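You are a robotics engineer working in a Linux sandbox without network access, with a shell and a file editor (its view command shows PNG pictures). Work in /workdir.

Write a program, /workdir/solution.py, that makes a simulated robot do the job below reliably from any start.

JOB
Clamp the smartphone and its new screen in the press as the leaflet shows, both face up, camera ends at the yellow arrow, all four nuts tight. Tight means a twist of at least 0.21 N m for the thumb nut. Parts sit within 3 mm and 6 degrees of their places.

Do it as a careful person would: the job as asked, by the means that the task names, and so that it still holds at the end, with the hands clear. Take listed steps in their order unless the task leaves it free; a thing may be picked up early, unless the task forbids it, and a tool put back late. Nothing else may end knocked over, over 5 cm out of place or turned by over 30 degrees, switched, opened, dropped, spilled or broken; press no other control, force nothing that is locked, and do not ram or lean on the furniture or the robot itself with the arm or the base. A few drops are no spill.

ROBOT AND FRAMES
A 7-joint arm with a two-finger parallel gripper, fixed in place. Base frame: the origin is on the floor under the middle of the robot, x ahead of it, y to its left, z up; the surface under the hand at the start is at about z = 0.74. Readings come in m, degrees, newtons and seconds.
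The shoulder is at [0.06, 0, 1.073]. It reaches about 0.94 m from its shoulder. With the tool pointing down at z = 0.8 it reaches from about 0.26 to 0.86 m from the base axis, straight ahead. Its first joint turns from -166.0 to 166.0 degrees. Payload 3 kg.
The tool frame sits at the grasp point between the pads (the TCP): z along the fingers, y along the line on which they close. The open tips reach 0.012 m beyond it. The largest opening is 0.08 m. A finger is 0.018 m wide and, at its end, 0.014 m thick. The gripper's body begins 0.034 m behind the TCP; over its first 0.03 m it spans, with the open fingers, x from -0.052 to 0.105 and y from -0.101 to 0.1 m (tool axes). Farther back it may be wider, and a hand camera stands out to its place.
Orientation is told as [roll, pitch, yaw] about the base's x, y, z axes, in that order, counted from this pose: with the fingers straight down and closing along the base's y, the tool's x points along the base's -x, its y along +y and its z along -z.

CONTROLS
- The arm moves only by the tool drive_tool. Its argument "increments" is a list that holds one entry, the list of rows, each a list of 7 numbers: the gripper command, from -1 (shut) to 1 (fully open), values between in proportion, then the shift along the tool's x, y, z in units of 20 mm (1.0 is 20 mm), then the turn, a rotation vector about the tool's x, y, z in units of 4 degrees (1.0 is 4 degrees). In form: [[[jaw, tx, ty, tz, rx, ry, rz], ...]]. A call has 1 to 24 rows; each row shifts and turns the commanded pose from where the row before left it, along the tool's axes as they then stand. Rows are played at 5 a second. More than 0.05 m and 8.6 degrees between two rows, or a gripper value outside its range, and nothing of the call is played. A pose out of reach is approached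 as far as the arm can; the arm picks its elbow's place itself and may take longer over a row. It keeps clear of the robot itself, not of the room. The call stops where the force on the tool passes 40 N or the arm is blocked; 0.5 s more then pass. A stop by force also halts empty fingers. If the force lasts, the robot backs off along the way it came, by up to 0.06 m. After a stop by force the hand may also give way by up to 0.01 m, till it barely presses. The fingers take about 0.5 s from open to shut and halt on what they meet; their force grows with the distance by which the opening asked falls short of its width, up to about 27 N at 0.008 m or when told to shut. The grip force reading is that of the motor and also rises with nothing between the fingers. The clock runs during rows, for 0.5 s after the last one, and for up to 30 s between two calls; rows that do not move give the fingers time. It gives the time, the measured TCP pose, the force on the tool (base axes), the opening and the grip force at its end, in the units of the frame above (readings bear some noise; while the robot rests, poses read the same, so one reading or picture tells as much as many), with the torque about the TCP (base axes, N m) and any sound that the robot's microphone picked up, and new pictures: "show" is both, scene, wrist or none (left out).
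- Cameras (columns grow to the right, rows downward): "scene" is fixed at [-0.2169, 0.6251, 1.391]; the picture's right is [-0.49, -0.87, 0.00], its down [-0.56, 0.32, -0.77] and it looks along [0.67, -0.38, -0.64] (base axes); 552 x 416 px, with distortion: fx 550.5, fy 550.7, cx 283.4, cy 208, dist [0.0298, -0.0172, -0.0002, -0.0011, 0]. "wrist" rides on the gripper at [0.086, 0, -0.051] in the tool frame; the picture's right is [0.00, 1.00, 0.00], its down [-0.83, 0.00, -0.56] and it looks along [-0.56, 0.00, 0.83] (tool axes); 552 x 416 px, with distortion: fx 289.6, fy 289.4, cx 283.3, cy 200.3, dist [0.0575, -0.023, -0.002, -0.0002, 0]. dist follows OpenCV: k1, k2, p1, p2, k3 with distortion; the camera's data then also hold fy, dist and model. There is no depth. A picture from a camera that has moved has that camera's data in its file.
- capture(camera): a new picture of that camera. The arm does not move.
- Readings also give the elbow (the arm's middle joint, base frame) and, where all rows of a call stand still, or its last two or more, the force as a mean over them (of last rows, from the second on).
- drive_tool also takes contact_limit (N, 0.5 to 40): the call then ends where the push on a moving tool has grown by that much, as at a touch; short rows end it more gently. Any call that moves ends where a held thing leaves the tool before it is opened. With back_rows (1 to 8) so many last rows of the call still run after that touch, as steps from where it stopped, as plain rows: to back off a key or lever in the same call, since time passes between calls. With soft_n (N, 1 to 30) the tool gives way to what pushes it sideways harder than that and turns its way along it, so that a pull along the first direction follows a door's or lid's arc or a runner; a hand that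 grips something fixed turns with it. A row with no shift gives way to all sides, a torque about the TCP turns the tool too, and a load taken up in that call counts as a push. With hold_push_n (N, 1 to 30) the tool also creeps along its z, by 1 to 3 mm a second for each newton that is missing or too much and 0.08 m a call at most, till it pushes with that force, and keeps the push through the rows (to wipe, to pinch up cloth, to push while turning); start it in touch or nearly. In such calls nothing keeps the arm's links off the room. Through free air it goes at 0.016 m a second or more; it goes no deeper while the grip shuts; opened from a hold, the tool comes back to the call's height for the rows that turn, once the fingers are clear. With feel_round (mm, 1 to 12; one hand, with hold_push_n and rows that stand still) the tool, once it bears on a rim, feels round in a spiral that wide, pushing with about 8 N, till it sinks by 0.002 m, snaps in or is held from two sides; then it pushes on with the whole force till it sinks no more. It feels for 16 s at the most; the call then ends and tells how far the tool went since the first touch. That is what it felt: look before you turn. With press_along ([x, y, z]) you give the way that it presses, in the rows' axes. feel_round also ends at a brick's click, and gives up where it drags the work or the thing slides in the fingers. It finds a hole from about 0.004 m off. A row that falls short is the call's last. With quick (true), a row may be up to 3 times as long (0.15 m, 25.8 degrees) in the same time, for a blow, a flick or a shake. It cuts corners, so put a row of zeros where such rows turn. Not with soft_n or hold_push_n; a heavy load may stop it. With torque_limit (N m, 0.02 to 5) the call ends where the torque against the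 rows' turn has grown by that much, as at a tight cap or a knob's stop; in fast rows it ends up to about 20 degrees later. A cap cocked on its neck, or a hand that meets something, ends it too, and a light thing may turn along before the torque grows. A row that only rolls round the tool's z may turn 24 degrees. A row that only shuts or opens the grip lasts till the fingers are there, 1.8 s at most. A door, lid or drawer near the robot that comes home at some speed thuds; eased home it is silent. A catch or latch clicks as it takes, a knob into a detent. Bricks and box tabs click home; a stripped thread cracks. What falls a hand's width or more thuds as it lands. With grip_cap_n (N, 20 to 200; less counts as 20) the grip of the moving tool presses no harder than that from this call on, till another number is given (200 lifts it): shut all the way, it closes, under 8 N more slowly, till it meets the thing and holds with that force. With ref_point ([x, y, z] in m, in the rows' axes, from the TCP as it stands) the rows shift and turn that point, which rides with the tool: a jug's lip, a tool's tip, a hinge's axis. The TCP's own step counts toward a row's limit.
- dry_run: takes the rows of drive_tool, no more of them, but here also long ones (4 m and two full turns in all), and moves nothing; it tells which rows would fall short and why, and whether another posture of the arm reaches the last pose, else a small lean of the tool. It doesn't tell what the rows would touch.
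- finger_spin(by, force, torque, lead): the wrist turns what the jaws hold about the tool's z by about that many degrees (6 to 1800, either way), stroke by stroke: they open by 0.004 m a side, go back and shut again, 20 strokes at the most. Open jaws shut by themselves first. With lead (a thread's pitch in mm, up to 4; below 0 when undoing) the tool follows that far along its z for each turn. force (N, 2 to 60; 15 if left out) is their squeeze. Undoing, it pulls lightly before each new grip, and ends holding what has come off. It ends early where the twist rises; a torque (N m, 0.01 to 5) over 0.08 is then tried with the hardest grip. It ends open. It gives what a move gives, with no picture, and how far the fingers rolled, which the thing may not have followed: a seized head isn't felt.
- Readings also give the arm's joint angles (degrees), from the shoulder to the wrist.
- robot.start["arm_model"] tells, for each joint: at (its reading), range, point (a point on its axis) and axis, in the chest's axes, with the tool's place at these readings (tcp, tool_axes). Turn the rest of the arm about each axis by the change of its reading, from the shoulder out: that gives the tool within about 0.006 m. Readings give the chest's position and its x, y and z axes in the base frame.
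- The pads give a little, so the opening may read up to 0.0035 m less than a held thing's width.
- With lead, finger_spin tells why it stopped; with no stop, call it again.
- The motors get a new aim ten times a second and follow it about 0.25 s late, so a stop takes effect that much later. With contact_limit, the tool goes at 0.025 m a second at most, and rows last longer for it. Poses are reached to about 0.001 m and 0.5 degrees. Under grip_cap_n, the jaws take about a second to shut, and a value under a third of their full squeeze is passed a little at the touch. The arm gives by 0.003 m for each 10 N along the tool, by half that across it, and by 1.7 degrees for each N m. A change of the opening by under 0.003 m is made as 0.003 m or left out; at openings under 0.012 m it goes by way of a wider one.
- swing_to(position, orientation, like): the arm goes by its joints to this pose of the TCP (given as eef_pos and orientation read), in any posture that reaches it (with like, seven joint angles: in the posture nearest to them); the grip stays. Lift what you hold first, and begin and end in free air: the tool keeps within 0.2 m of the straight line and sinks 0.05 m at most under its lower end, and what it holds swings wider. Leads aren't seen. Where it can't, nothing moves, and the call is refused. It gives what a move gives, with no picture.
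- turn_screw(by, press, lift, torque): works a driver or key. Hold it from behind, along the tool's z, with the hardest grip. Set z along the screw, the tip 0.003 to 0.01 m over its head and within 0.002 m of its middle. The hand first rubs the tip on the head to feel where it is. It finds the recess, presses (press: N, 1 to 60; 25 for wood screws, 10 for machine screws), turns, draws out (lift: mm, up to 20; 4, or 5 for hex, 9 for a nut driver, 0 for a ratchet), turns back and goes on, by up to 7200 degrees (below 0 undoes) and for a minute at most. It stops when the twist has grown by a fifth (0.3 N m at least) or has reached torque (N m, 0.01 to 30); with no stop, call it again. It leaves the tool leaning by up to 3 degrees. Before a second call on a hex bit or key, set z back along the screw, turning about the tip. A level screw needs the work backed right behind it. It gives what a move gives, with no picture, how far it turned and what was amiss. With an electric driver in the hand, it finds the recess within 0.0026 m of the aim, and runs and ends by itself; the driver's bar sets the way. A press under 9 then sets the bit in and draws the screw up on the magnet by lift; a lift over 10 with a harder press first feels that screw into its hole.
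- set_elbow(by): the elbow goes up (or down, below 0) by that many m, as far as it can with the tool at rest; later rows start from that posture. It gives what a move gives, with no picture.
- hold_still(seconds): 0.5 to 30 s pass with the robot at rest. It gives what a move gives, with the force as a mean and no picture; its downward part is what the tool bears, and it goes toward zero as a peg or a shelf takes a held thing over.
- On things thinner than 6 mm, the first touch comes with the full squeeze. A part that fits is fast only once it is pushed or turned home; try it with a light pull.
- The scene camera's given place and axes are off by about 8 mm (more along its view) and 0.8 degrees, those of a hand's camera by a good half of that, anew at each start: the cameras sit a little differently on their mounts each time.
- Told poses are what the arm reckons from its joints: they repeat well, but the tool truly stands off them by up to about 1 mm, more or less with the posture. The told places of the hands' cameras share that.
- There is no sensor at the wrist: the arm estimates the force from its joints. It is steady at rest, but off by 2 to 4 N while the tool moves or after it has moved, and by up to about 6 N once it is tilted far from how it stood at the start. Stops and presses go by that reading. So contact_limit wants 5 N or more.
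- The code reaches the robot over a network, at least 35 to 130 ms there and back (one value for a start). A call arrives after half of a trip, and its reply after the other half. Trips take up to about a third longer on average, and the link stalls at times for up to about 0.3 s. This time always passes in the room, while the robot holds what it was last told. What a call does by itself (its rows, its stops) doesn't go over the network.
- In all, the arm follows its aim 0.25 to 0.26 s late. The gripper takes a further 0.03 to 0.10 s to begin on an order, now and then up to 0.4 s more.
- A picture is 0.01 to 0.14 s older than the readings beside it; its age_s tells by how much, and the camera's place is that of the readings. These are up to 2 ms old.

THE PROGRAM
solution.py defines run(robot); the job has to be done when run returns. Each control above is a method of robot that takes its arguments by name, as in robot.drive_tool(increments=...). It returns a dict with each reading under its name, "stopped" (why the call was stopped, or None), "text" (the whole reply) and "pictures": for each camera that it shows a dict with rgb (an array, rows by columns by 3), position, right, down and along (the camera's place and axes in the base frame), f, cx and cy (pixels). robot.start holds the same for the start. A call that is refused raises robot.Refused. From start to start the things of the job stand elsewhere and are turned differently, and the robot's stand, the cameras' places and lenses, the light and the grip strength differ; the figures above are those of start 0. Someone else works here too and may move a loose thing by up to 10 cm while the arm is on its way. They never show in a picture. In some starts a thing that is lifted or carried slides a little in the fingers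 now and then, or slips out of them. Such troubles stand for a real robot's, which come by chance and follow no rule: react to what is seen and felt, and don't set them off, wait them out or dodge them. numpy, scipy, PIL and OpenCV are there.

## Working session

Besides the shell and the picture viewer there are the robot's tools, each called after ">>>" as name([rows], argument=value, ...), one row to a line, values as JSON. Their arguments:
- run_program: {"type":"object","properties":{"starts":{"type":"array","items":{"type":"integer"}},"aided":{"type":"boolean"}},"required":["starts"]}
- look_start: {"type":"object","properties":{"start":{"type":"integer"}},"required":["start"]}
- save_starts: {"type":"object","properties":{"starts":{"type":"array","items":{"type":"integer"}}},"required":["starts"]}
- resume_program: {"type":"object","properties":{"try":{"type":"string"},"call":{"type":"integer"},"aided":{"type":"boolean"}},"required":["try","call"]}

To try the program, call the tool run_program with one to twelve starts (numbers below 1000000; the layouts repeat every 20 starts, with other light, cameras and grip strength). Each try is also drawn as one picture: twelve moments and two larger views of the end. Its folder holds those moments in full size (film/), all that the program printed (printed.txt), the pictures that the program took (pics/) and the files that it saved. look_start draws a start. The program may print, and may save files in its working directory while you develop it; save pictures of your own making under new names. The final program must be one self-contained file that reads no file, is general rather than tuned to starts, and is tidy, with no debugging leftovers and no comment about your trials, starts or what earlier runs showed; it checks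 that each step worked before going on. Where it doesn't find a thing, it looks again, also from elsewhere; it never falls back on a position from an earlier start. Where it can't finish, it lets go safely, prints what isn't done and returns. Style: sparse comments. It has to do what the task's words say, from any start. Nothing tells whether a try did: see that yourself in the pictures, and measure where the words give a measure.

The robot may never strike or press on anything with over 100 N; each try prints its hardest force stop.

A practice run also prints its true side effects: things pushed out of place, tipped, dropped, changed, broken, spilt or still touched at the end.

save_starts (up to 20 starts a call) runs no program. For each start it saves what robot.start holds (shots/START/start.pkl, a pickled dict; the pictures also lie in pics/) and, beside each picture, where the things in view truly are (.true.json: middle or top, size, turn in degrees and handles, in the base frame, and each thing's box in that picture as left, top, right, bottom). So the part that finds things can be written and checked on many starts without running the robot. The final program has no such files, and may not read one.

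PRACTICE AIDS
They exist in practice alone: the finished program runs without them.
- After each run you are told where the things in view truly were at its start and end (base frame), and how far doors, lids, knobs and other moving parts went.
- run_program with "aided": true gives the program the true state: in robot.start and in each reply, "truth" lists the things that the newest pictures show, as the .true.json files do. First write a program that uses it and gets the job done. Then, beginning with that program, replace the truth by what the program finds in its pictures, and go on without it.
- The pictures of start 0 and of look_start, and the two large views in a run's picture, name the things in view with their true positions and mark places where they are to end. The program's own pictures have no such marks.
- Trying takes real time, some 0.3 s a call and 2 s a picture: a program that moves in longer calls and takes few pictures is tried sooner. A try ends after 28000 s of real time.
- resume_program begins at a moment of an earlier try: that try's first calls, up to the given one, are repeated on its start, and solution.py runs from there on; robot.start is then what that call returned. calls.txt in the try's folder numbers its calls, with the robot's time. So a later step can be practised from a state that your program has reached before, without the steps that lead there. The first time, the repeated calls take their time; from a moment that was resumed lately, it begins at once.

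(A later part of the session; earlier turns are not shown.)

>>> run_program(starts=[189,192,195,196,198,199,201,202,203,204,208,210])

```text
start 189: the program ran to its end; ended at 1949 s after 885 calls; force stops 0; side effects: none; picture: runs/063_start189/film.png
truly, at the start (base frame, m): end fence middle [0.587, -0.004, 0.75], turned 82.0 degrees; end fence middle [0.557, -0.195, 0.75], turned -67.0 degrees; red silicone pad middle [0.805, 0.127, 0.753], turned -90.0 degrees; open smartphone middle [0.716, 0.128, 0.754], turned -90.0 degrees; new screen middle [0.627, 0.128, 0.752], turned -90.0 degrees; green foam pad middle [0.783, -0.35, 0.753], turned -90.0 degrees; pressure block middle [0.694, -0.35, 0.755], turned -90.0 degrees; clamp bar middle [0.479, 0.004, 0.745], turned 4.0 degrees; clamp bar middle [0.542, -0.09, 0.745], turned 91.0 degrees; washer middle [0.545, 0.192, 0.752], turned -90.0 degrees; washer middle [0.545, 0.15, 0.752], turned -90.0 degrees; washer middle [0.545, 0.108, 0.752], turned -90.0 degrees; washer middle [0.545, 0.066, 0.752], turned -90.0 degrees; thumb nut middle [0.487, -0.305, 0.75], turned 133.0 degrees; thumb nut middle [0.465, -0.365, 0.747], turned 12.0 degrees; steel barrel middle [0.682, 0.37, 0.896], turned -90.0 degrees
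truly, at the end (base frame, m): end fence middle [0.717, -0.048, 0.766], turned 90.0 degrees; end fence middle [0.717, -0.182, 0.766], turned -90.0 degrees; red silicone pad middle [0.716, -0.115, 0.757], turned -90.0 degrees; open smartphone middle [0.717, -0.115, 0.762], turned -90.0 degrees; new screen middle [0.718, -0.115, 0.766], turned -90.0 degrees; green foam pad middle [0.718, -0.116, 0.77], turned -90.0 degrees; pressure block middle [0.717, -0.116, 0.775], turned -90.0 degrees; clamp bar middle [0.718, -0.153, 0.784], turned -91.0 degrees; clamp bar middle [0.716, -0.077, 0.784], turned 89.0 degrees; thumb nut middle [0.667, -0.153, 0.799], turned 73.0 degrees; thumb nut middle [0.667, -0.077, 0.798], turned -125.0 degrees; thumb nut middle [0.767, -0.077, 0.798], turned 97.0 degrees; thumb nut middle [0.767, -0.153, 0.798], turned -33.0 degrees; parts mat middle [0.657, -0.35, 0.745], turned -90.0 degrees; leaflet middle [0.995, -0.159, 0.873], turned -81.0 degrees; parts mat middle [0.679, 0.128, 0.745], turned -90.0 degrees
Setback with the bar: the arm stopped on its way (stopped in row 5: the held thing left the tool; the commanded pose is now the measured one).
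Setback with the bar: the arm stopped on its way (stopped in row 8: the held thing left the tool; the commanded pose is now the measured one).
Setback with the nut: the arm stopped on its way (stopped in row 12: the held thing left the tool; the commanded pose is now the measured one).
Setback with the nut: the arm stopped on its way (stopped in row 22: the held thing left the tool; the commanded pose is now the measured one).
Setback with the nut: the arm stopped on its way (stopped in row 24: the held thing left the tool; the commanded pose is now the measured one).
Done: the press is assembled, and the nuts take [0.39 0.52 0.39 0.43] N m.

start 192: the program ran to its end; ended at 1838 s after 810 calls; force stops 0; side effects: none; picture: runs/063_start192/film.png
truly, at the start (base frame, m): end fence middle [0.366, 0.345, 0.75], turned -62.0 degrees; end fence middle [0.511, 0.157, 0.75], turned -47.0 degrees; red silicone pad middle [0.441, 0.62, 0.753], turned -42.0 degrees; open smartphone middle [0.381, 0.555, 0.754], turned -42.0 degrees; new screen middle [0.321, 0.489, 0.752], turned -42.0 degrees; green foam pad middle [0.787, 0.245, 0.753], turned -46.0 degrees; pressure block middle [0.723, 0.184, 0.755], turned -46.0 degrees; clamp bar middle [0.404, 0.2, 0.745], turned 47.0 degrees; clamp bar middle [0.441, 0.266, 0.745], turned 46.0 degrees; washer middle [0.219, 0.471, 0.752], turned -42.0 degrees; washer middle [0.25, 0.442, 0.752], turned -42.0 degrees; washer middle [0.281, 0.414, 0.752], turned -42.0 degrees; washer middle [0.312, 0.386, 0.752], turned -42.0 degrees; thumb nut middle [0.581, 0.238, 0.747], turned 173.0 degrees; thumb nut middle [0.649, 0.105, 0.751], turned 23.0 degrees; thumb nut middle [0.541, 0.076, 0.75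], turned -68.0 degrees
truly, at the end (base frame, m): end fence middle [0.506, 0.438, 0.766], turned 135.0 degrees; end fence middle [0.6, 0.344, 0.766], turned -45.0 degrees; open smartphone middle [0.553, 0.391, 0.762], turned -45.0 degrees; new screen middle [0.552, 0.391, 0.766], turned -45.0 degrees; green foam pad middle [0.553, 0.391, 0.769], turned -45.0 degrees; pressure block middle [0.553, 0.391, 0.775], turned -45.0 degrees; clamp bar middle [0.581, 0.363, 0.784], turned -45.0 degrees; clamp bar middle [0.527, 0.417, 0.784], turned -45.0 degrees; thumb nut middle [0.491, 0.382, 0.798], turned 153.0 degrees; thumb nut middle [0.615, 0.399, 0.798], turned -98.0 degrees; thumb nut middle [0.544, 0.328, 0.798], turned 128.0 degrees; thumb nut middle [0.561, 0.453, 0.798], turned 141.0 degrees; leaflet middle [0.785, 0.477, 0.873], turned -44.0 degrees; parts mat middle [0.696, 0.159, 0.745], turned -46.0 degrees; parts mat middle [0.356, 0.527, 0.745], turned -42.0 degrees
Setback with the nut: the arm stopped on its way (stopped in row 6: the held thing left the tool; the commanded pose is now the measured one).
Setback with the nut: the arm stopped on its way (stopped in row 8: the held thing left the tool; the commanded pose is now the measured one).
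Done: the press is assembled, and the nuts take [0.42 0.52 0.49 0.48] N m.

start 195: the program ran to its end; ended at 1852 s after 798 calls; force stops 0; side effects: none; picture: runs/063_start195/film.png
truly, at the start (base frame, m): end fence middle [0.17, 0.566, 0.75], turned 128.0 degrees; end fence middle [0.383, 0.258, 0.75], turned 35.0 degrees; red silicone pad middle [0.417, 0.574, 0.753], turned -46.0 degrees; open smartphone middle [0.353, 0.512, 0.754], turned -46.0 degrees; new screen middle [0.289, 0.451, 0.752], turned -46.0 degrees; green foam pad middle [0.762, 0.286, 0.753], turned -42.0 degrees; pressure block middle [0.702, 0.22, 0.755], turned -42.0 degrees; clamp bar middle [0.658, 0.429, 0.745], turned -129.0 degrees; clamp bar middle [0.481, 0.199, 0.745], turned 112.0 degrees; washer middle [0.186, 0.439, 0.752], turned -46.0 degrees; washer middle [0.215, 0.409, 0.752], turned -46.0 degrees; washer middle [0.245, 0.379, 0.752], turned -46.0 degrees; washer middle [0.274, 0.348, 0.752], turned -46.0 degrees; thumb nut middle [0.633, 0.153, 0.751], turned 59.0 degrees; thumb nut middle [0.757, 0.101, 0.747], turned -45.0 degrees; thumb nut middle [0.639, 0.043, 0.751], turned 117.0 degrees
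truly, at the end (base frame, m): end fence middle [0.506, 0.437, 0.766], turned 135.0 degrees; end fence middle [0.6, 0.343, 0.766], turned -45.0 degrees; red silicone pad middle [0.553, 0.391, 0.758], turned -45.0 degrees; open smartphone middle [0.553, 0.39, 0.763], turned -46.0 degrees; new screen middle [0.553, 0.391, 0.768], turned -45.0 degrees; green foam pad middle [0.553, 0.391, 0.771], turned -45.0 degrees; pressure block middle [0.553, 0.39, 0.777], turned -45.0 degrees; clamp bar middle [0.58, 0.363, 0.786], turned 135.0 degrees; clamp bar middle [0.526, 0.418, 0.786], turned 135.0 degrees; thumb nut middle [0.615, 0.399, 0.8], turned 23.0 degrees; thumb nut middle [0.561, 0.453, 0.8], turned -67.0 degrees; thumb nut middle [0.491, 0.382, 0.8], turned 112.0 degrees; thumb nut middle [0.544, 0.328, 0.8], turned 61.0 degrees; parts mat middle [0.679, 0.193, 0.745], turned -42.0 degrees; leaflet middle [0.758, 0.518, 0.873], turned -46.0 degrees; parts mat middle [0.327, 0.487, 0.745], turned -46.0 degrees
Setback with the red pad: the arm stopped on its way (stopped in row 4: the held thing left the tool; the commanded pose is now the measured one).
Setback with the phone: the arm stopped on its way (stopped in row 18: the held thing left the tool; the commanded pose is now the measured one).
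Setback with the washer: the washer isn't in its place.
Setback with the washer: the washer wasn't gripped.
Done: the press is assembled, and the nuts take [0.38 0.35 0.43 0.37] N m.

start 196: the program ran to its end; ended at 1444 s after 570 calls; force stops 0; side effects: none; picture: runs/063_start196/film.png
truly, at the start (base frame, m): end fence middle [0.198, 0.634, 0.75], turned 160.0 degrees; end fence middle [0.497, 0.256, 0.75], turned -58.0 degrees; red silicone pad middle [0.435, 0.644, 0.753], turned -43.0 degrees; open smartphone middle [0.374, 0.579, 0.754], turned -43.0 degrees; new screen middle [0.313, 0.514, 0.752], turned -43.0 degrees; green foam pad middle [0.777, 0.338, 0.753], turned -42.0 degrees; pressure block middle [0.718, 0.271, 0.755], turned -42.0 degrees; clamp bar middle [0.402, 0.316, 0.745], turned 12.0 degrees; clamp bar middle [0.477, 0.38, 0.745], turned 46.0 degrees; washer middle [0.211, 0.498, 0.752], turned -43.0 degrees; washer middle [0.242, 0.469, 0.752], turned -43.0 degrees; washer middle [0.272, 0.44, 0.752], turned -43.0 degrees; washer middle [0.303, 0.411, 0.752], turned -43.0 degrees; thumb nut middle [0.563, 0.306, 0.747], turned 91.0 degrees; thumb nut middle [0.688, 0.21, 0.751], turned 93.0 degrees; thumb nut middle [0.55, 0.186, 0.751], turned -47.0 degrees
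truly, at the end (base frame, m): end fence middle [0.507, 0.509, 0.768], turned 136.0 degrees; end fence middle [0.6, 0.414, 0.766], turned -46.0 degrees; red silicone pad middle [0.554, 0.462, 0.757], turned -45.0 degrees; open smartphone middle [0.554, 0.462, 0.762], turned -45.0 degrees; green foam pad middle [0.554, 0.462, 0.77], turned -45.0 degrees; pressure block middle [0.554, 0.462, 0.776], turned -45.0 degrees; clamp bar middle [0.526, 0.488, 0.789], turned -45.0 degrees; clamp bar middle [0.58, 0.435, 0.784], turned -45.0 degrees; thumb nut middle [0.615, 0.47, 0.798], turned -6.0 degrees; thumb nut middle [0.491, 0.453, 0.797], turned -4.0 degrees; thumb nut middle [0.561, 0.523, 0.809], turned -14.0 degrees; thumb nut middle [0.544, 0.399, 0.799], turned -74.0 degrees; leaflet middle [0.768, 0.593, 0.873], turned -42.0 degrees; parts mat middle [0.349, 0.552, 0.745], turned -43.0 degrees; parts mat middle [0.693, 0.244, 0.745], turned -42.0 degrees; scrap tray middle [0.302, 0.754, 0.754], turned -45.0 degrees
Setback with the block: the arm stopped on its way (stopped in row 10: the held thing left the tool; the commanded pose is now the measured one).
Setback with the washer: the arm stopped on its way (stopped in row 12: the held thing left the tool; the commanded pose is now the measured one).
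Not done: tightening the nuts. Reason: a nut isn't on its stud.

start 198: the program ran to its end; ended at 2088 s after 937 calls; force stops 0; side effects: none; picture: runs/063_start198/film.png
truly, at the start (base frame, m): end fence middle [0.467, 0.276, 0.75], turned 48.0 degrees; end fence middle [0.553, 0.235, 0.75], turned -81.0 degrees; red silicone pad middle [0.529, 0.67, 0.753], turned -43.0 degrees; open smartphone middle [0.468, 0.605, 0.754], turned -43.0 degrees; new screen middle [0.407, 0.54, 0.752], turned -43.0 degrees; green foam pad middle [0.837, 0.342, 0.753], turned -45.0 degrees; pressure block middle [0.774, 0.279, 0.755], turned -45.0 degrees; clamp bar middle [0.459, 0.362, 0.745], turned 39.0 degrees; clamp bar middle [0.55, 0.377, 0.745], turned -119.0 degrees; washer middle [0.305, 0.523, 0.752], turned -43.0 degrees; washer middle [0.336, 0.494, 0.752], turned -43.0 degrees; washer middle [0.366, 0.466, 0.752], turned -43.0 degrees; washer middle [0.397, 0.437, 0.752], turned -43.0 degrees; thumb nut middle [0.701, 0.265, 0.751], turned 152.0 degrees; thumb nut middle [0.827, 0.197, 0.747], turned -7.0 degrees; thumb nut middle [0.639, 0.192, 0.751], turned -45.0 degrees
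truly, at the end (base frame, m): end fence middle [0.576, 0.508, 0.766], turned 135.0 degrees; end fence middle [0.67, 0.414, 0.766], turned -45.0 degrees; red silicone pad middle [0.623, 0.461, 0.757], turned -45.0 degrees; open smartphone middle [0.623, 0.462, 0.762], turned -45.0 degrees; new screen middle [0.623, 0.461, 0.766], turned -45.0 degrees; green foam pad middle [0.623, 0.461, 0.769], turned -45.0 degrees; pressure block middle [0.623, 0.461, 0.775], turned -45.0 degrees; clamp bar middle [0.596, 0.487, 0.784], turned -45.0 degrees; clamp bar middle [0.65, 0.434, 0.784], turned 135.0 degrees; thumb nut middle [0.686, 0.47, 0.798], turned 97.0 degrees; thumb nut middle [0.615, 0.399, 0.798], turned -63.0 degrees; thumb nut middle [0.632, 0.523, 0.798], turned 142.0 degrees; thumb nut middle [0.561, 0.453, 0.798], turned 167.0 degrees; parts mat middle [0.747, 0.252, 0.745], turned -45.0 degrees; parts mat middle [0.443, 0.579, 0.745], turned -43.0 degrees; leaflet middle [0.867, 0.601, 0.873], turned -39.0 degrees
Setback with the red pad: the arm stopped on its way (stopped in row 9: the held thing left the tool; the commanded pose is now the measured one).
Setback with the red pad: the red pad wasn't gripped.
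Setback with the red pad: the arm stopped on its way (stopped in row 9: the held thing left the tool; the commanded pose is now the measured one).
Setback with the nut: the arm stopped on its way (stopped in row 5: the held thing left the tool; the commanded pose is now the measured one).
Setback with the nut: the arm stopped on its way (stopped in row 4: the held thing left the tool; the commanded pose is now the measured one).
Done: the press is assembled, and the nuts take [0.56 0.6  0.49 0.56] N m.

start 199: the program ran to its end; ended at 1633 s after 701 calls; force stops 0; side effects: none; picture: runs/063_start199/film.png
truly, at the start (base frame, m): end fence middle [0.133, 0.637, 0.75], turned 45.0 degrees; end fence middle [0.42, 0.339, 0.75], turned -138.0 degrees; red silicone pad middle [0.422, 0.717, 0.753], turned -45.0 degrees; open smartphone middle [0.359, 0.654, 0.754], turned -45.0 degrees; new screen middle [0.296, 0.591, 0.752], turned -45.0 degrees; green foam pad middle [0.786, 0.41, 0.753], turned -43.0 degrees; pressure block middle [0.726, 0.344, 0.755], turned -43.0 degrees; clamp bar middle [0.463, 0.395, 0.745], turned 54.0 degrees; clamp bar middle [0.466, 0.483, 0.745], turned -151.0 degrees; washer middle [0.194, 0.577, 0.752], turned -45.0 degrees; washer middle [0.223, 0.548, 0.752], turned -45.0 degrees; washer middle [0.253, 0.518, 0.752], turned -45.0 degrees; washer middle [0.283, 0.488, 0.752], turned -45.0 degrees; thumb nut middle [0.522, 0.407, 0.747], turned -132.0 degrees; thumb nut middle [0.666, 0.267, 0.751], turned -25.0 degrees; thumb nut middle [0.562, 0.345, 0.747], turned -64.0 degrees
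truly, at the end (base frame, m): end fence middle [0.6, 0.485, 0.766], turned -45.0 degrees; end fence middle [0.506, 0.579, 0.766], turned 135.0 degrees; red silicone pad middle [0.552, 0.532, 0.757], turned -45.0 degrees; open smartphone middle [0.552, 0.532, 0.762], turned -45.0 degrees; green foam pad middle [0.553, 0.531, 0.769], turned -45.0 degrees; pressure block middle [0.553, 0.533, 0.775], turned -45.0 degrees; clamp bar middle [0.526, 0.558, 0.784], turned -45.0 degrees; clamp bar middle [0.581, 0.505, 0.784], turned 135.0 degrees; thumb nut middle [0.561, 0.594, 0.798], turned 124.0 degrees; thumb nut middle [0.615, 0.54, 0.798], turned -41.0 degrees; thumb nut middle [0.544, 0.47, 0.798], turned -111.0 degrees; thumb nut middle [0.491, 0.523, 0.798], turned -41.0 degrees; parts mat middle [0.701, 0.317, 0.745], turned -43.0 degrees; leaflet middle [0.726, 0.705, 0.873], turned -42.0 degrees; parts mat middle [0.33, 0.625, 0.745], turned -45.0 degrees
Done: the press is assembled, and the nuts take [0.38 0.56 0.47 0.47] N m.

start 201: the program ran to its end; ended at 1586 s after 754 calls; force stops 1, the hardest at 48 N; side effects: none; picture: runs/063_start201/film.png
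truly, at the start (base frame, m): end fence middle [0.296, 0.438, 0.75], turned 137.0 degrees; end fence middle [0.382, 0.262, 0.75], turned 129.0 degrees; red silicone pad middle [0.359, 0.677, 0.753], turned -43.0 degrees; open smartphone middle [0.299, 0.612, 0.754], turned -43.0 degrees; new screen middle [0.238, 0.547, 0.752], turned -43.0 degrees; green foam pad middle [0.682, 0.344, 0.753], turned -36.0 degrees; pressure block middle [0.63, 0.272, 0.755], turned -36.0 degrees; clamp bar middle [0.312, 0.321, 0.745], turned 83.0 degrees; clamp bar middle [0.441, 0.339, 0.745], turned 63.0 degrees; washer middle [0.136, 0.529, 0.752], turned -43.0 degrees; washer middle [0.167, 0.501, 0.752], turned -43.0 degrees; washer middle [0.198, 0.472, 0.752], turned -43.0 degrees; washer middle [0.229, 0.444, 0.752], turned -43.0 degrees; thumb nut middle [0.526, 0.238, 0.751], turned -167.0 degrees; thumb nut middle [0.577, 0.173, 0.751], turned -115.0 degrees; thumb nut middle [0.426, 0.22, 0.747], turned -146.0 degrees
truly, at the end (base frame, m): end fence middle [0.435, 0.509, 0.766], turned 135.0 degrees; end fence middle [0.529, 0.414, 0.766], turned -45.0 degrees; red silicone pad middle [0.482, 0.462, 0.758], turned -45.0 degrees; open smartphone middle [0.482, 0.462, 0.763], turned -45.0 degrees; green foam pad middle [0.483, 0.461, 0.771], turned -45.0 degrees; pressure block middle [0.483, 0.461, 0.777], turned -45.0 degrees; clamp bar middle [0.456, 0.488, 0.786], turned -45.0 degrees; clamp bar middle [0.509, 0.434, 0.786], turned -45.0 degrees; washer middle [0.42, 0.452, 0.792], turned -73.0 degrees; washer middle [0.544, 0.469, 0.792], turned -72.0 degrees; washer middle [0.491, 0.523, 0.792], turned 15.0 degrees; washer middle [0.235, 0.447, 0.751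], turned -42.0 degrees; thumb nut middle [0.526, 0.238, 0.751], turned -167.0 degrees; thumb nut middle [0.577, 0.173, 0.751], turned -115.0 degrees; thumb nut middle [0.426, 0.22, 0.747], turned -146.0 degrees; thumb nut middle [0.442, 0.164, 0.749], turned 124.0 degrees
Setback with the fence: the arm stopped on its way (stopped in row 11: the held thing left the tool; the commanded pose is now the measured one).
Setback with the fence: the fence on its ears isn't where it was.
Setback with the fence: the fence on its ears isn't where it was.
Setback with the fence: the fence isn't where it was.
Setback with the fence: the arm stopped on its way (stopped in row 5: the held thing left the tool; the commanded pose is now the measured one).
Setback with the screen: the arm stopped on its way (stopped in row 12: the held thing left the tool; the commanded pose is now the measured one).
Setback with the washer: the arm stopped on its way (stopped in row 15: the held thing left the tool; the commanded pose is now the measured one).
Setback with the washer: the arm stopped on its way (stopped in row 6: the held thing left the tool; the commanded pose is now the measured one).
Setback with the washer: the washer isn't where it was.
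Setback with the washer: no washer was found.
Not done: washer, nut, nut, nut, nut, tightening the nuts. Reason: no washer was found.

start 202: the program ran to its end; ended at 3066 s after 1642 calls; force stops 0; side effects: none; picture: runs/063_start202/film.png
truly, at the start (base frame, m): end fence middle [0.095, 0.623, 0.75], turned -60.0 degrees; end fence middle [0.345, 0.349, 0.75], turned 75.0 degrees; red silicone pad middle [0.341, 0.649, 0.753], turned -46.0 degrees; open smartphone middle [0.277, 0.587, 0.754], turned -46.0 degrees; new screen middle [0.213, 0.525, 0.752], turned -46.0 degrees; green foam pad middle [0.664, 0.265, 0.753], turned -46.0 degrees; pressure block middle [0.6, 0.204, 0.755], turned -46.0 degrees; clamp bar middle [0.305, 0.269, 0.745], turned 67.0 degrees; clamp bar middle [0.562, 0.426, 0.745], turned -141.0 degrees; washer middle [0.111, 0.513, 0.752], turned -46.0 degrees; washer middle [0.14, 0.482, 0.752], turned -46.0 degrees; washer middle [0.169, 0.452, 0.752], turned -46.0 degrees; washer middle [0.198, 0.422, 0.752], turned -46.0 degrees; thumb nut middle [0.476, 0.267, 0.747], turned -31.0 degrees; thumb nut middle [0.479, 0.128, 0.751], turned -68.0 degrees; thumb nut middle [0.395, 0.226, 0.747], turned 148.0 degrees
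truly, at the end (base frame, m): end fence middle [0.494, 0.379, 0.766], turned -45.0 degrees; end fence middle [0.4, 0.473, 0.766], turned 135.0 degrees; red silicone pad middle [0.446, 0.425, 0.757], turned -45.0 degrees; open smartphone middle [0.446, 0.426, 0.762], turned -45.0 degrees; new screen middle [0.447, 0.425, 0.766], turned -45.0 degrees; green foam pad middle [0.447, 0.426, 0.769], turned -45.0 degrees; pressure block middle [0.447, 0.426, 0.775], turned -45.0 degrees; clamp bar middle [0.474, 0.4, 0.784], turned 135.0 degrees; clamp bar middle [0.42, 0.452, 0.784], turned 135.0 degrees; thumb nut middle [0.455, 0.488, 0.798], turned -157.0 degrees; thumb nut middle [0.385, 0.417, 0.798], turned -94.0 degrees; thumb nut middle [0.438, 0.364, 0.799], turned 89.0 degrees; thumb nut middle [0.509, 0.434, 0.798], turned -109.0 degrees; parts mat middle [0.573, 0.178, 0.745], turned -46.0 degrees; leaflet middle [0.679, 0.56, 0.873], turned -43.0 degrees; parts mat middle [0.251, 0.561, 0.745], turned -46.0 degrees
Setback with the red pad: the red pad isn't in its place.
Setback with the red pad: the red pad isn't in its place.
Setback with the bar: the arm stopped on its way (stopped in row 5: the held thing left the tool; the commanded pose is now the measured one).
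Setback with the washer: the arm stopped on its way (stopped in row 5: the held thing left the tool; the commanded pose is now the measured one).
Setback with the nut: the arm stopped on its way (stopped in row 13: the held thing left the tool; the commanded pose is now the measured one).
Done: the press is assembled, and the nuts take [0.26 0.22 0.3  0.38] N m.

start 203: the program ran to its end; ended at 1857 s after 932 calls; force stops 0; side effects: none; picture: runs/063_start203/film.png
truly, at the start (base frame, m): end fence middle [0.176, 0.376, 0.75], turned -22.0 degrees; end fence middle [0.339, 0.227, 0.75], turned -38.0 degrees; red silicone pad middle [0.251, 0.641, 0.753], turned -46.0 degrees; open smartphone middle [0.187, 0.579, 0.754], turned -46.0 degrees; new screen middle [0.122, 0.518, 0.752], turned -46.0 degrees; green foam pad middle [0.589, 0.306, 0.753], turned -45.0 degrees; pressure block middle [0.526, 0.243, 0.755], turned -45.0 degrees; clamp bar middle [0.262, 0.4, 0.745], turned -144.0 degrees; clamp bar middle [0.246, 0.285, 0.745], turned 99.0 degrees; washer middle [0.019, 0.507, 0.752], turned -46.0 degrees; washer middle [0.048, 0.477, 0.752], turned -46.0 degrees; washer middle [0.077, 0.446, 0.752], turned -46.0 degrees; washer middle [0.106, 0.416, 0.752], turned -46.0 degrees; thumb nut middle [0.469, 0.202, 0.751], turned 82.0 degrees; thumb nut middle [0.531, 0.148, 0.751], turned -148.0 degrees; thumb nut middle [0.407, 0.188, 0.751], turned 70.0 degrees
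truly, at the end (base frame, m): end fence middle [0.326, 0.476, 0.773], turned 135.0 degrees; end fence middle [0.423, 0.379, 0.766], turned -46.0 degrees; red silicone pad middle [0.375, 0.427, 0.757], turned -45.0 degrees; open smartphone middle [0.375, 0.428, 0.762], turned -45.0 degrees; green foam pad middle [0.376, 0.426, 0.769], turned 136.0 degrees; pressure block middle [0.376, 0.427, 0.775], turned -45.0 degrees; clamp bar middle [0.403, 0.4, 0.784], turned 135.0 degrees; clamp bar middle [0.35, 0.453, 0.784], turned 136.0 degrees; thumb nut middle [0.314, 0.417, 0.798], turned 26.0 degrees; thumb nut middle [0.384, 0.488, 0.798], turned -117.0 degrees; thumb nut middle [0.438, 0.434, 0.798], turned 32.0 degrees; thumb nut middle [0.368, 0.364, 0.798], turned 145.0 degrees; parts mat middle [0.5, 0.217, 0.745], turned -45.0 degrees; leaflet middle [0.568, 0.557, 0.873], turned -46.0 degrees; parts mat middle [0.16, 0.554, 0.745], turned -47.0 degrees
Done: the press is assembled, and the nuts take [0.41 0.37 0.39 0.5 ] N m.

start 204: the program ran to its end; ended at 1778 s after 828 calls; force stops 0; side effects: none; picture: runs/063_start204/film.png
truly, at the start (base frame, m): end fence middle [0.326, 0.458, 0.75], turned -131.0 degrees; end fence middle [0.528, 0.426, 0.75], turned 47.0 degrees; red silicone pad middle [0.373, 0.764, 0.753], turned -43.0 degrees; open smartphone middle [0.313, 0.698, 0.754], turned -43.0 degrees; new screen middle [0.253, 0.633, 0.752], turned -43.0 degrees; green foam pad middle [0.758, 0.425, 0.753], turned -46.0 degrees; pressure block middle [0.694, 0.363, 0.755], turned -46.0 degrees; clamp bar middle [0.41, 0.361, 0.745], turned 52.0 degrees; clamp bar middle [0.431, 0.437, 0.745], turned 54.0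 degrees; washer middle [0.151, 0.615, 0.752], turned -43.0 degrees; washer middle [0.182, 0.587, 0.752], turned -43.0 degrees; washer middle [0.212, 0.558, 0.752], turned -43.0 degrees; washer middle [0.243, 0.53, 0.752], turned -43.0 degrees; thumb nut middle [0.607, 0.325, 0.751], turned -46.0 degrees; thumb nut middle [0.62, 0.214, 0.751], turned 68.0 degrees; thumb nut middle [0.512, 0.367, 0.747], turned 125.0 degrees
truly, at the end (base frame, m): end fence middle [0.565, 0.52, 0.766], turned -45.0 degrees; end fence middle [0.47, 0.614, 0.766], turned 135.0 degrees; red silicone pad middle [0.517, 0.568, 0.757], turned -45.0 degrees; open smartphone middle [0.518, 0.567, 0.762], turned -44.0 degrees; green foam pad middle [0.518, 0.567, 0.769], turned -45.0 degrees; pressure block middle [0.518, 0.568, 0.775], turned -45.0 degrees; clamp bar middle [0.491, 0.595, 0.784], turned -45.0 degrees; clamp bar middle [0.545, 0.54, 0.784], turned -45.0 degrees; thumb nut middle [0.526, 0.629, 0.798], turned -62.0 degrees; thumb nut middle [0.509, 0.505, 0.798], turned 30.0 degrees; thumb nut middle [0.58, 0.576, 0.798], turned -35.0 degrees; thumb nut middle [0.455, 0.559, 0.798], turned -70.0 degrees; leaflet middle [0.742, 0.671, 0.873], turned -44.0 degrees; parts mat middle [0.668, 0.337, 0.745], turned -46.0 degrees; parts mat middle [0.288, 0.671, 0.745], turned -43.0 degrees
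Done: the press is assembled, and the nuts take [0.31 0.31 0.34 0.31] N m.

start 208: the program ran to its end; ended at 2180 s after 1037 calls; force stops 1, the hardest at 43 N; side effects: none; picture: runs/063_start208/film.png
truly, at the start (base frame, m): end fence middle [0.1, 0.54, 0.75], turned 135.0 degrees; end fence middle [0.449, 0.233, 0.75], turned -34.0 degrees; red silicone pad middle [0.376, 0.601, 0.753], turned -41.0 degrees; open smartphone middle [0.317, 0.535, 0.754], turned -41.0 degrees; new screen middle [0.258, 0.468, 0.752], turned -41.0 degrees; green foam pad middle [0.695, 0.271, 0.753], turned -45.0 degrees; pressure block middle [0.632, 0.208, 0.755], turned -45.0 degrees; clamp bar middle [0.358, 0.308, 0.745], turned 77.0 degrees; clamp bar middle [0.258, 0.262, 0.745], turned -133.0 degrees; washer middle [0.156, 0.448, 0.752], turned -41.0 degrees; washer middle [0.188, 0.42, 0.752], turned -41.0 degrees; washer middle [0.219, 0.393, 0.752], turned -41.0 degrees; washer middle [0.251, 0.365, 0.752], turned -41.0 degrees; thumb nut middle [0.514, 0.193, 0.751], turned -179.0 degrees; thumb nut middle [0.615, 0.054, 0.747], turned -40.0 degrees; thumb nut middle [0.482, 0.141, 0.751], turned 47.0 degrees
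truly, at the end (base frame, m): end fence middle [0.435, 0.437, 0.766], turned 135.0 degrees; end fence middle [0.529, 0.343, 0.766], turned -45.0 degrees; red silicone pad middle [0.482, 0.39, 0.757], turned -45.0 degrees; open smartphone middle [0.482, 0.391, 0.762], turned -45.0 degrees; new screen middle [0.482, 0.391, 0.766], turned -45.0 degrees; green foam pad middle [0.482, 0.391, 0.769], turned -45.0 degrees; pressure block middle [0.482, 0.391, 0.775], turned -45.0 degrees; clamp bar middle [0.456, 0.418, 0.784], turned -45.0 degrees; clamp bar middle [0.509, 0.364, 0.784], turned 135.0 degrees; thumb nut middle [0.474, 0.328, 0.798], turned -16.0 degrees; thumb nut middle [0.42, 0.382, 0.799], turned -3.0 degrees; thumb nut middle [0.544, 0.399, 0.798], turned 10.0 degrees; thumb nut middle [0.491, 0.453, 0.798], turned -177.0 degrees; parts mat middle [0.606, 0.182, 0.745], turned -45.0 degrees; parts mat middle [0.292, 0.507, 0.745], turned -41.0 degrees; leaflet middle [0.718, 0.538, 0.873], turned -42.0 degrees
Setback with the red pad: the arm stopped on its way (stopped in row 4: the held thing left the tool; the commanded pose is now the measured one).
Setback with the washer: the arm stopped on its way (stopped in row 6: the held thing left the tool; the commanded pose is now the measured one).
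Setback with the nut: the arm stopped on its way (stopped in row 9: the held thing left the tool; the commanded pose is now the measured one).
Setback with the nut: the arm stopped on its way (stopped in row 13: the held thing left the tool; the commanded pose is now the measured one).
Setback with the nut: the arm stopped on its way (stopped in row 15: the held thing left the tool; the commanded pose is now the measured one).
Setback with the nut: the nut on its rim isn't where it was.
Done: the press is assembled, and the nuts take [0.35 0.34 0.27 0.23] N m.

start 210: the program ran to its end; ended at 1570 s after 705 calls; force stops 0; side effects: none; picture: runs/063_start210/film.png
truly, at the start (base frame, m): end fence middle [0.31, 0.337, 0.75], turned 126.0 degrees; end fence middle [0.514, 0.209, 0.75], turned -46.0 degrees; red silicone pad middle [0.422, 0.628, 0.753], turned -50.0 degrees; open smartphone middle [0.355, 0.57, 0.754], turned -50.0 degrees; new screen middle [0.287, 0.512, 0.752], turned -50.0 degrees; green foam pad middle [0.737, 0.269, 0.753], turned -46.0 degrees; pressure block middle [0.673, 0.207, 0.755], turned -46.0 degrees; clamp bar middle [0.379, 0.266, 0.745], turned 70.0 degrees; clamp bar middle [0.426, 0.353, 0.745], turned 48.0 degrees; washer middle [0.184, 0.507, 0.752], turned -50.0 degrees; washer middle [0.211, 0.475, 0.752], turned -50.0 degrees; washer middle [0.238, 0.443, 0.752], turned -50.0 degrees; washer middle [0.266, 0.411, 0.752], turned -50.0 degrees; thumb nut middle [0.594, 0.289, 0.747], turned -34.0 degrees; thumb nut middle [0.623, 0.113, 0.751], turned -46.0 degrees; thumb nut middle [0.471, 0.143, 0.747], turned 86.0 degrees
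truly, at the end (base frame, m): end fence middle [0.471, 0.473, 0.766], turned 135.0 degrees; end fence middle [0.565, 0.379, 0.766], turned -45.0 degrees; red silicone pad middle [0.517, 0.426, 0.757], turned -45.0 degrees; open smartphone middle [0.517, 0.426, 0.762], turned -45.0 degrees; green foam pad middle [0.518, 0.425, 0.769], turned -45.0 degrees; pressure block middle [0.518, 0.426, 0.775], turned -45.0 degrees; clamp bar middle [0.491, 0.453, 0.784], turned -46.0 degrees; clamp bar middle [0.545, 0.399, 0.784], turned -46.0 degrees; thumb nut middle [0.526, 0.488, 0.798], turned -103.0 degrees; thumb nut middle [0.509, 0.363, 0.798], turned -133.0 degrees; thumb nut middle [0.58, 0.434, 0.798], turned 68.0 degrees; thumb nut middle [0.455, 0.417, 0.798], turned 129.0 degrees; parts mat middle [0.65, 0.185, 0.745], turned -47.0 degrees; leaflet middle [0.694, 0.6, 0.873], turned -43.0 degrees; parts mat middle [0.327, 0.546, 0.745], turned -49.0 degrees
Setback with the red pad: the arm stopped on its way (stopped in row 5: the held thing left the tool; the commanded pose is now the measured one).
Done: the press is assembled, and the nuts take [0.28 0.31 0.3  0.29] N m.
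```

```bash
cd /workdir && ls && wc -l src/*.py solution.py && ls runs | tail -20 && cat runs/063_start203/printed.txt && ls runs/063_start203 runs/063_start203/pics | head -150
```

```text
__pycache__
ba.py
build.sh
crop.py
dev.py
dims.py
e1.py
e2.py
e3.py
e4.py
e5.py
e6.py
e7.py
e8.py
ed.py
final.sh
final_v1.py
final_v2.py
final_v3.py
lib0.py
m170.png
m170b.png
m170c.png
m188.png
mkres.py
mont.py
off.py
pics
rec.py
rec.sh
runs
sh.sh
shots
solution.py
src
src_bak1
src_bak2
src_bak3
src_bak4
src_bak5
start0
t1.py
t10.py
t11.py
t12.py
t13.py
t14.py
t15.py
t16.py
t17.py
t18.py
t19.py
t2.py
t20.py
t21.py
t22.py
t23.py
t24.py
t25.py
t26.py
t27.py
t28.py
t29.py
t3.py
t30.py
t31.py
t32.py
t33.py
t34.py
t35.py
t36.py
t37.py
t38.py
t4.py
t5.py
t6.py
t60.py
t61.py
t62.py
t63.py
t64.py
t65.py
t66.py
t67.py
t68.py
t69.py
t7.py
t70.py
t8.py
t9.py
tri.py
tz.py
v
x_dev.py
x_drop.py
x_extra.py
x_find.py
x_peek.py
x_pinch.py
x_probe.py
x_quick.py
x_rec.py
x_res.py
x_s.py
x_spin.py
x_state.py
x_survey.py
x_t1.py
x_t2.py
x_t3.py
   117 src/a_geom.py
   224 src/b_models.py
   272 src/c_vision.py
   165 src/d_terrain.py
   144 src/e_arm.py
   286 src/f_grips.py
   591 src/g_job.py
  1775 solution.py
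  3574 total
061_start188
061_start190
061_start191
061_start194
061_start200
062_start181
062_start183
062_start188
063_start189
063_start192
063_start195
063_start196
063_start198
063_start199
063_start201
063_start202
063_start203
063_start204
063_start208
063_start210
Done: the press is assembled, and the nuts take [0.41 0.37 0.39 0.5 ] N m.
runs/063_start203:
calls.txt
film
film.png
pics
printed.txt
solution.py

runs/063_start203/pics:
000_scene.json
000_scene.png
000_wrist.json
000_wrist.png
001_wrist.json
001_wrist.png
002_scene.json
002_scene.png
003_wrist.json
003_wrist.png
006_wrist.json
006_wrist.png
008_wrist.json
008_wrist.png
011_wrist.json
011_wrist.png
013_wrist.json
013_wrist.png
016_wrist.json
016_wrist.png
018_wrist.json
018_wrist.png
021_wrist.json
021_wrist.png
023_wrist.json
023_wrist.png
027_wrist.json
027_wrist.png
029_wrist.json
029_wrist.png
031_wrist.json
031_wrist.png
034_wrist.json
034_wrist.png
036_wrist.json
036_wrist.png
044_wrist.json
044_wrist.png
048_wrist.json
048_wrist.png
055_wrist.json
055_wrist.png
060_wrist.json
060_wrist.png
062_wrist.json
062_wrist.png
068_wrist.json
068_wrist.png
071_wrist.json
071_wrist.png
080_wrist.json
080_wrist.png
082_wrist.json
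082_wrist.png
085_wrist.json
085_wrist.png
094_wrist.json
094_wrist.png
096_wrist.json
096_wrist.png
106_wrist.json
106_wrist.png
109_wrist.json
109_wrist.png
112_wrist.json
112_wrist.png
116_wrist.json
116_wrist.png
119_wrist.json
119_wrist.png
128_wrist.json
128_wrist.png
131_wrist.json
131_wrist.png
134_wrist.json
134_wrist.png
141_wrist.json
141_wrist.png
143_wrist.json
143_wrist.png
150_wrist.json
150_wrist.png
155_wrist.json
155_wrist.png
157_wrist.json
157_wrist.png
162_wrist.json
162_wrist.png
166_wrist.json
166_wrist.png
173_wrist.json
173_wrist.png
175_wrist.json
175_wrist.png
178_wrist.json
178_wrist.png
180_wrist.json
180_wrist.png
183_wrist.json
183_wrist.png
185_wrist.json
185_wrist.png
188_wrist.json
188_wrist.png
190_wrist.json
190_wrist.png
195_wrist.json
195_wrist.png
197_wrist.json
197_wrist.png
208_wrist.json
208_wrist.png
210_wrist.json
210_wrist.png
212_wrist.json
212_wrist.png
219_wrist.json
219_wrist.png
221_wrist.json
221_wrist.png
231_wrist.json
231_wrist.png
233_wrist.json
233_wrist.png
235_wrist.json
235_wrist.png
240_wrist.json
240_wrist.png
244_wrist.json
244_wrist.png
251_wrist.json
251_wrist.png
253_wrist.json
253_wrist.png
255_wrist.json
255_wrist.png
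261_wrist.json
261_wrist.png
263_wrist.json
263_wrist.png
273_wrist.json
```

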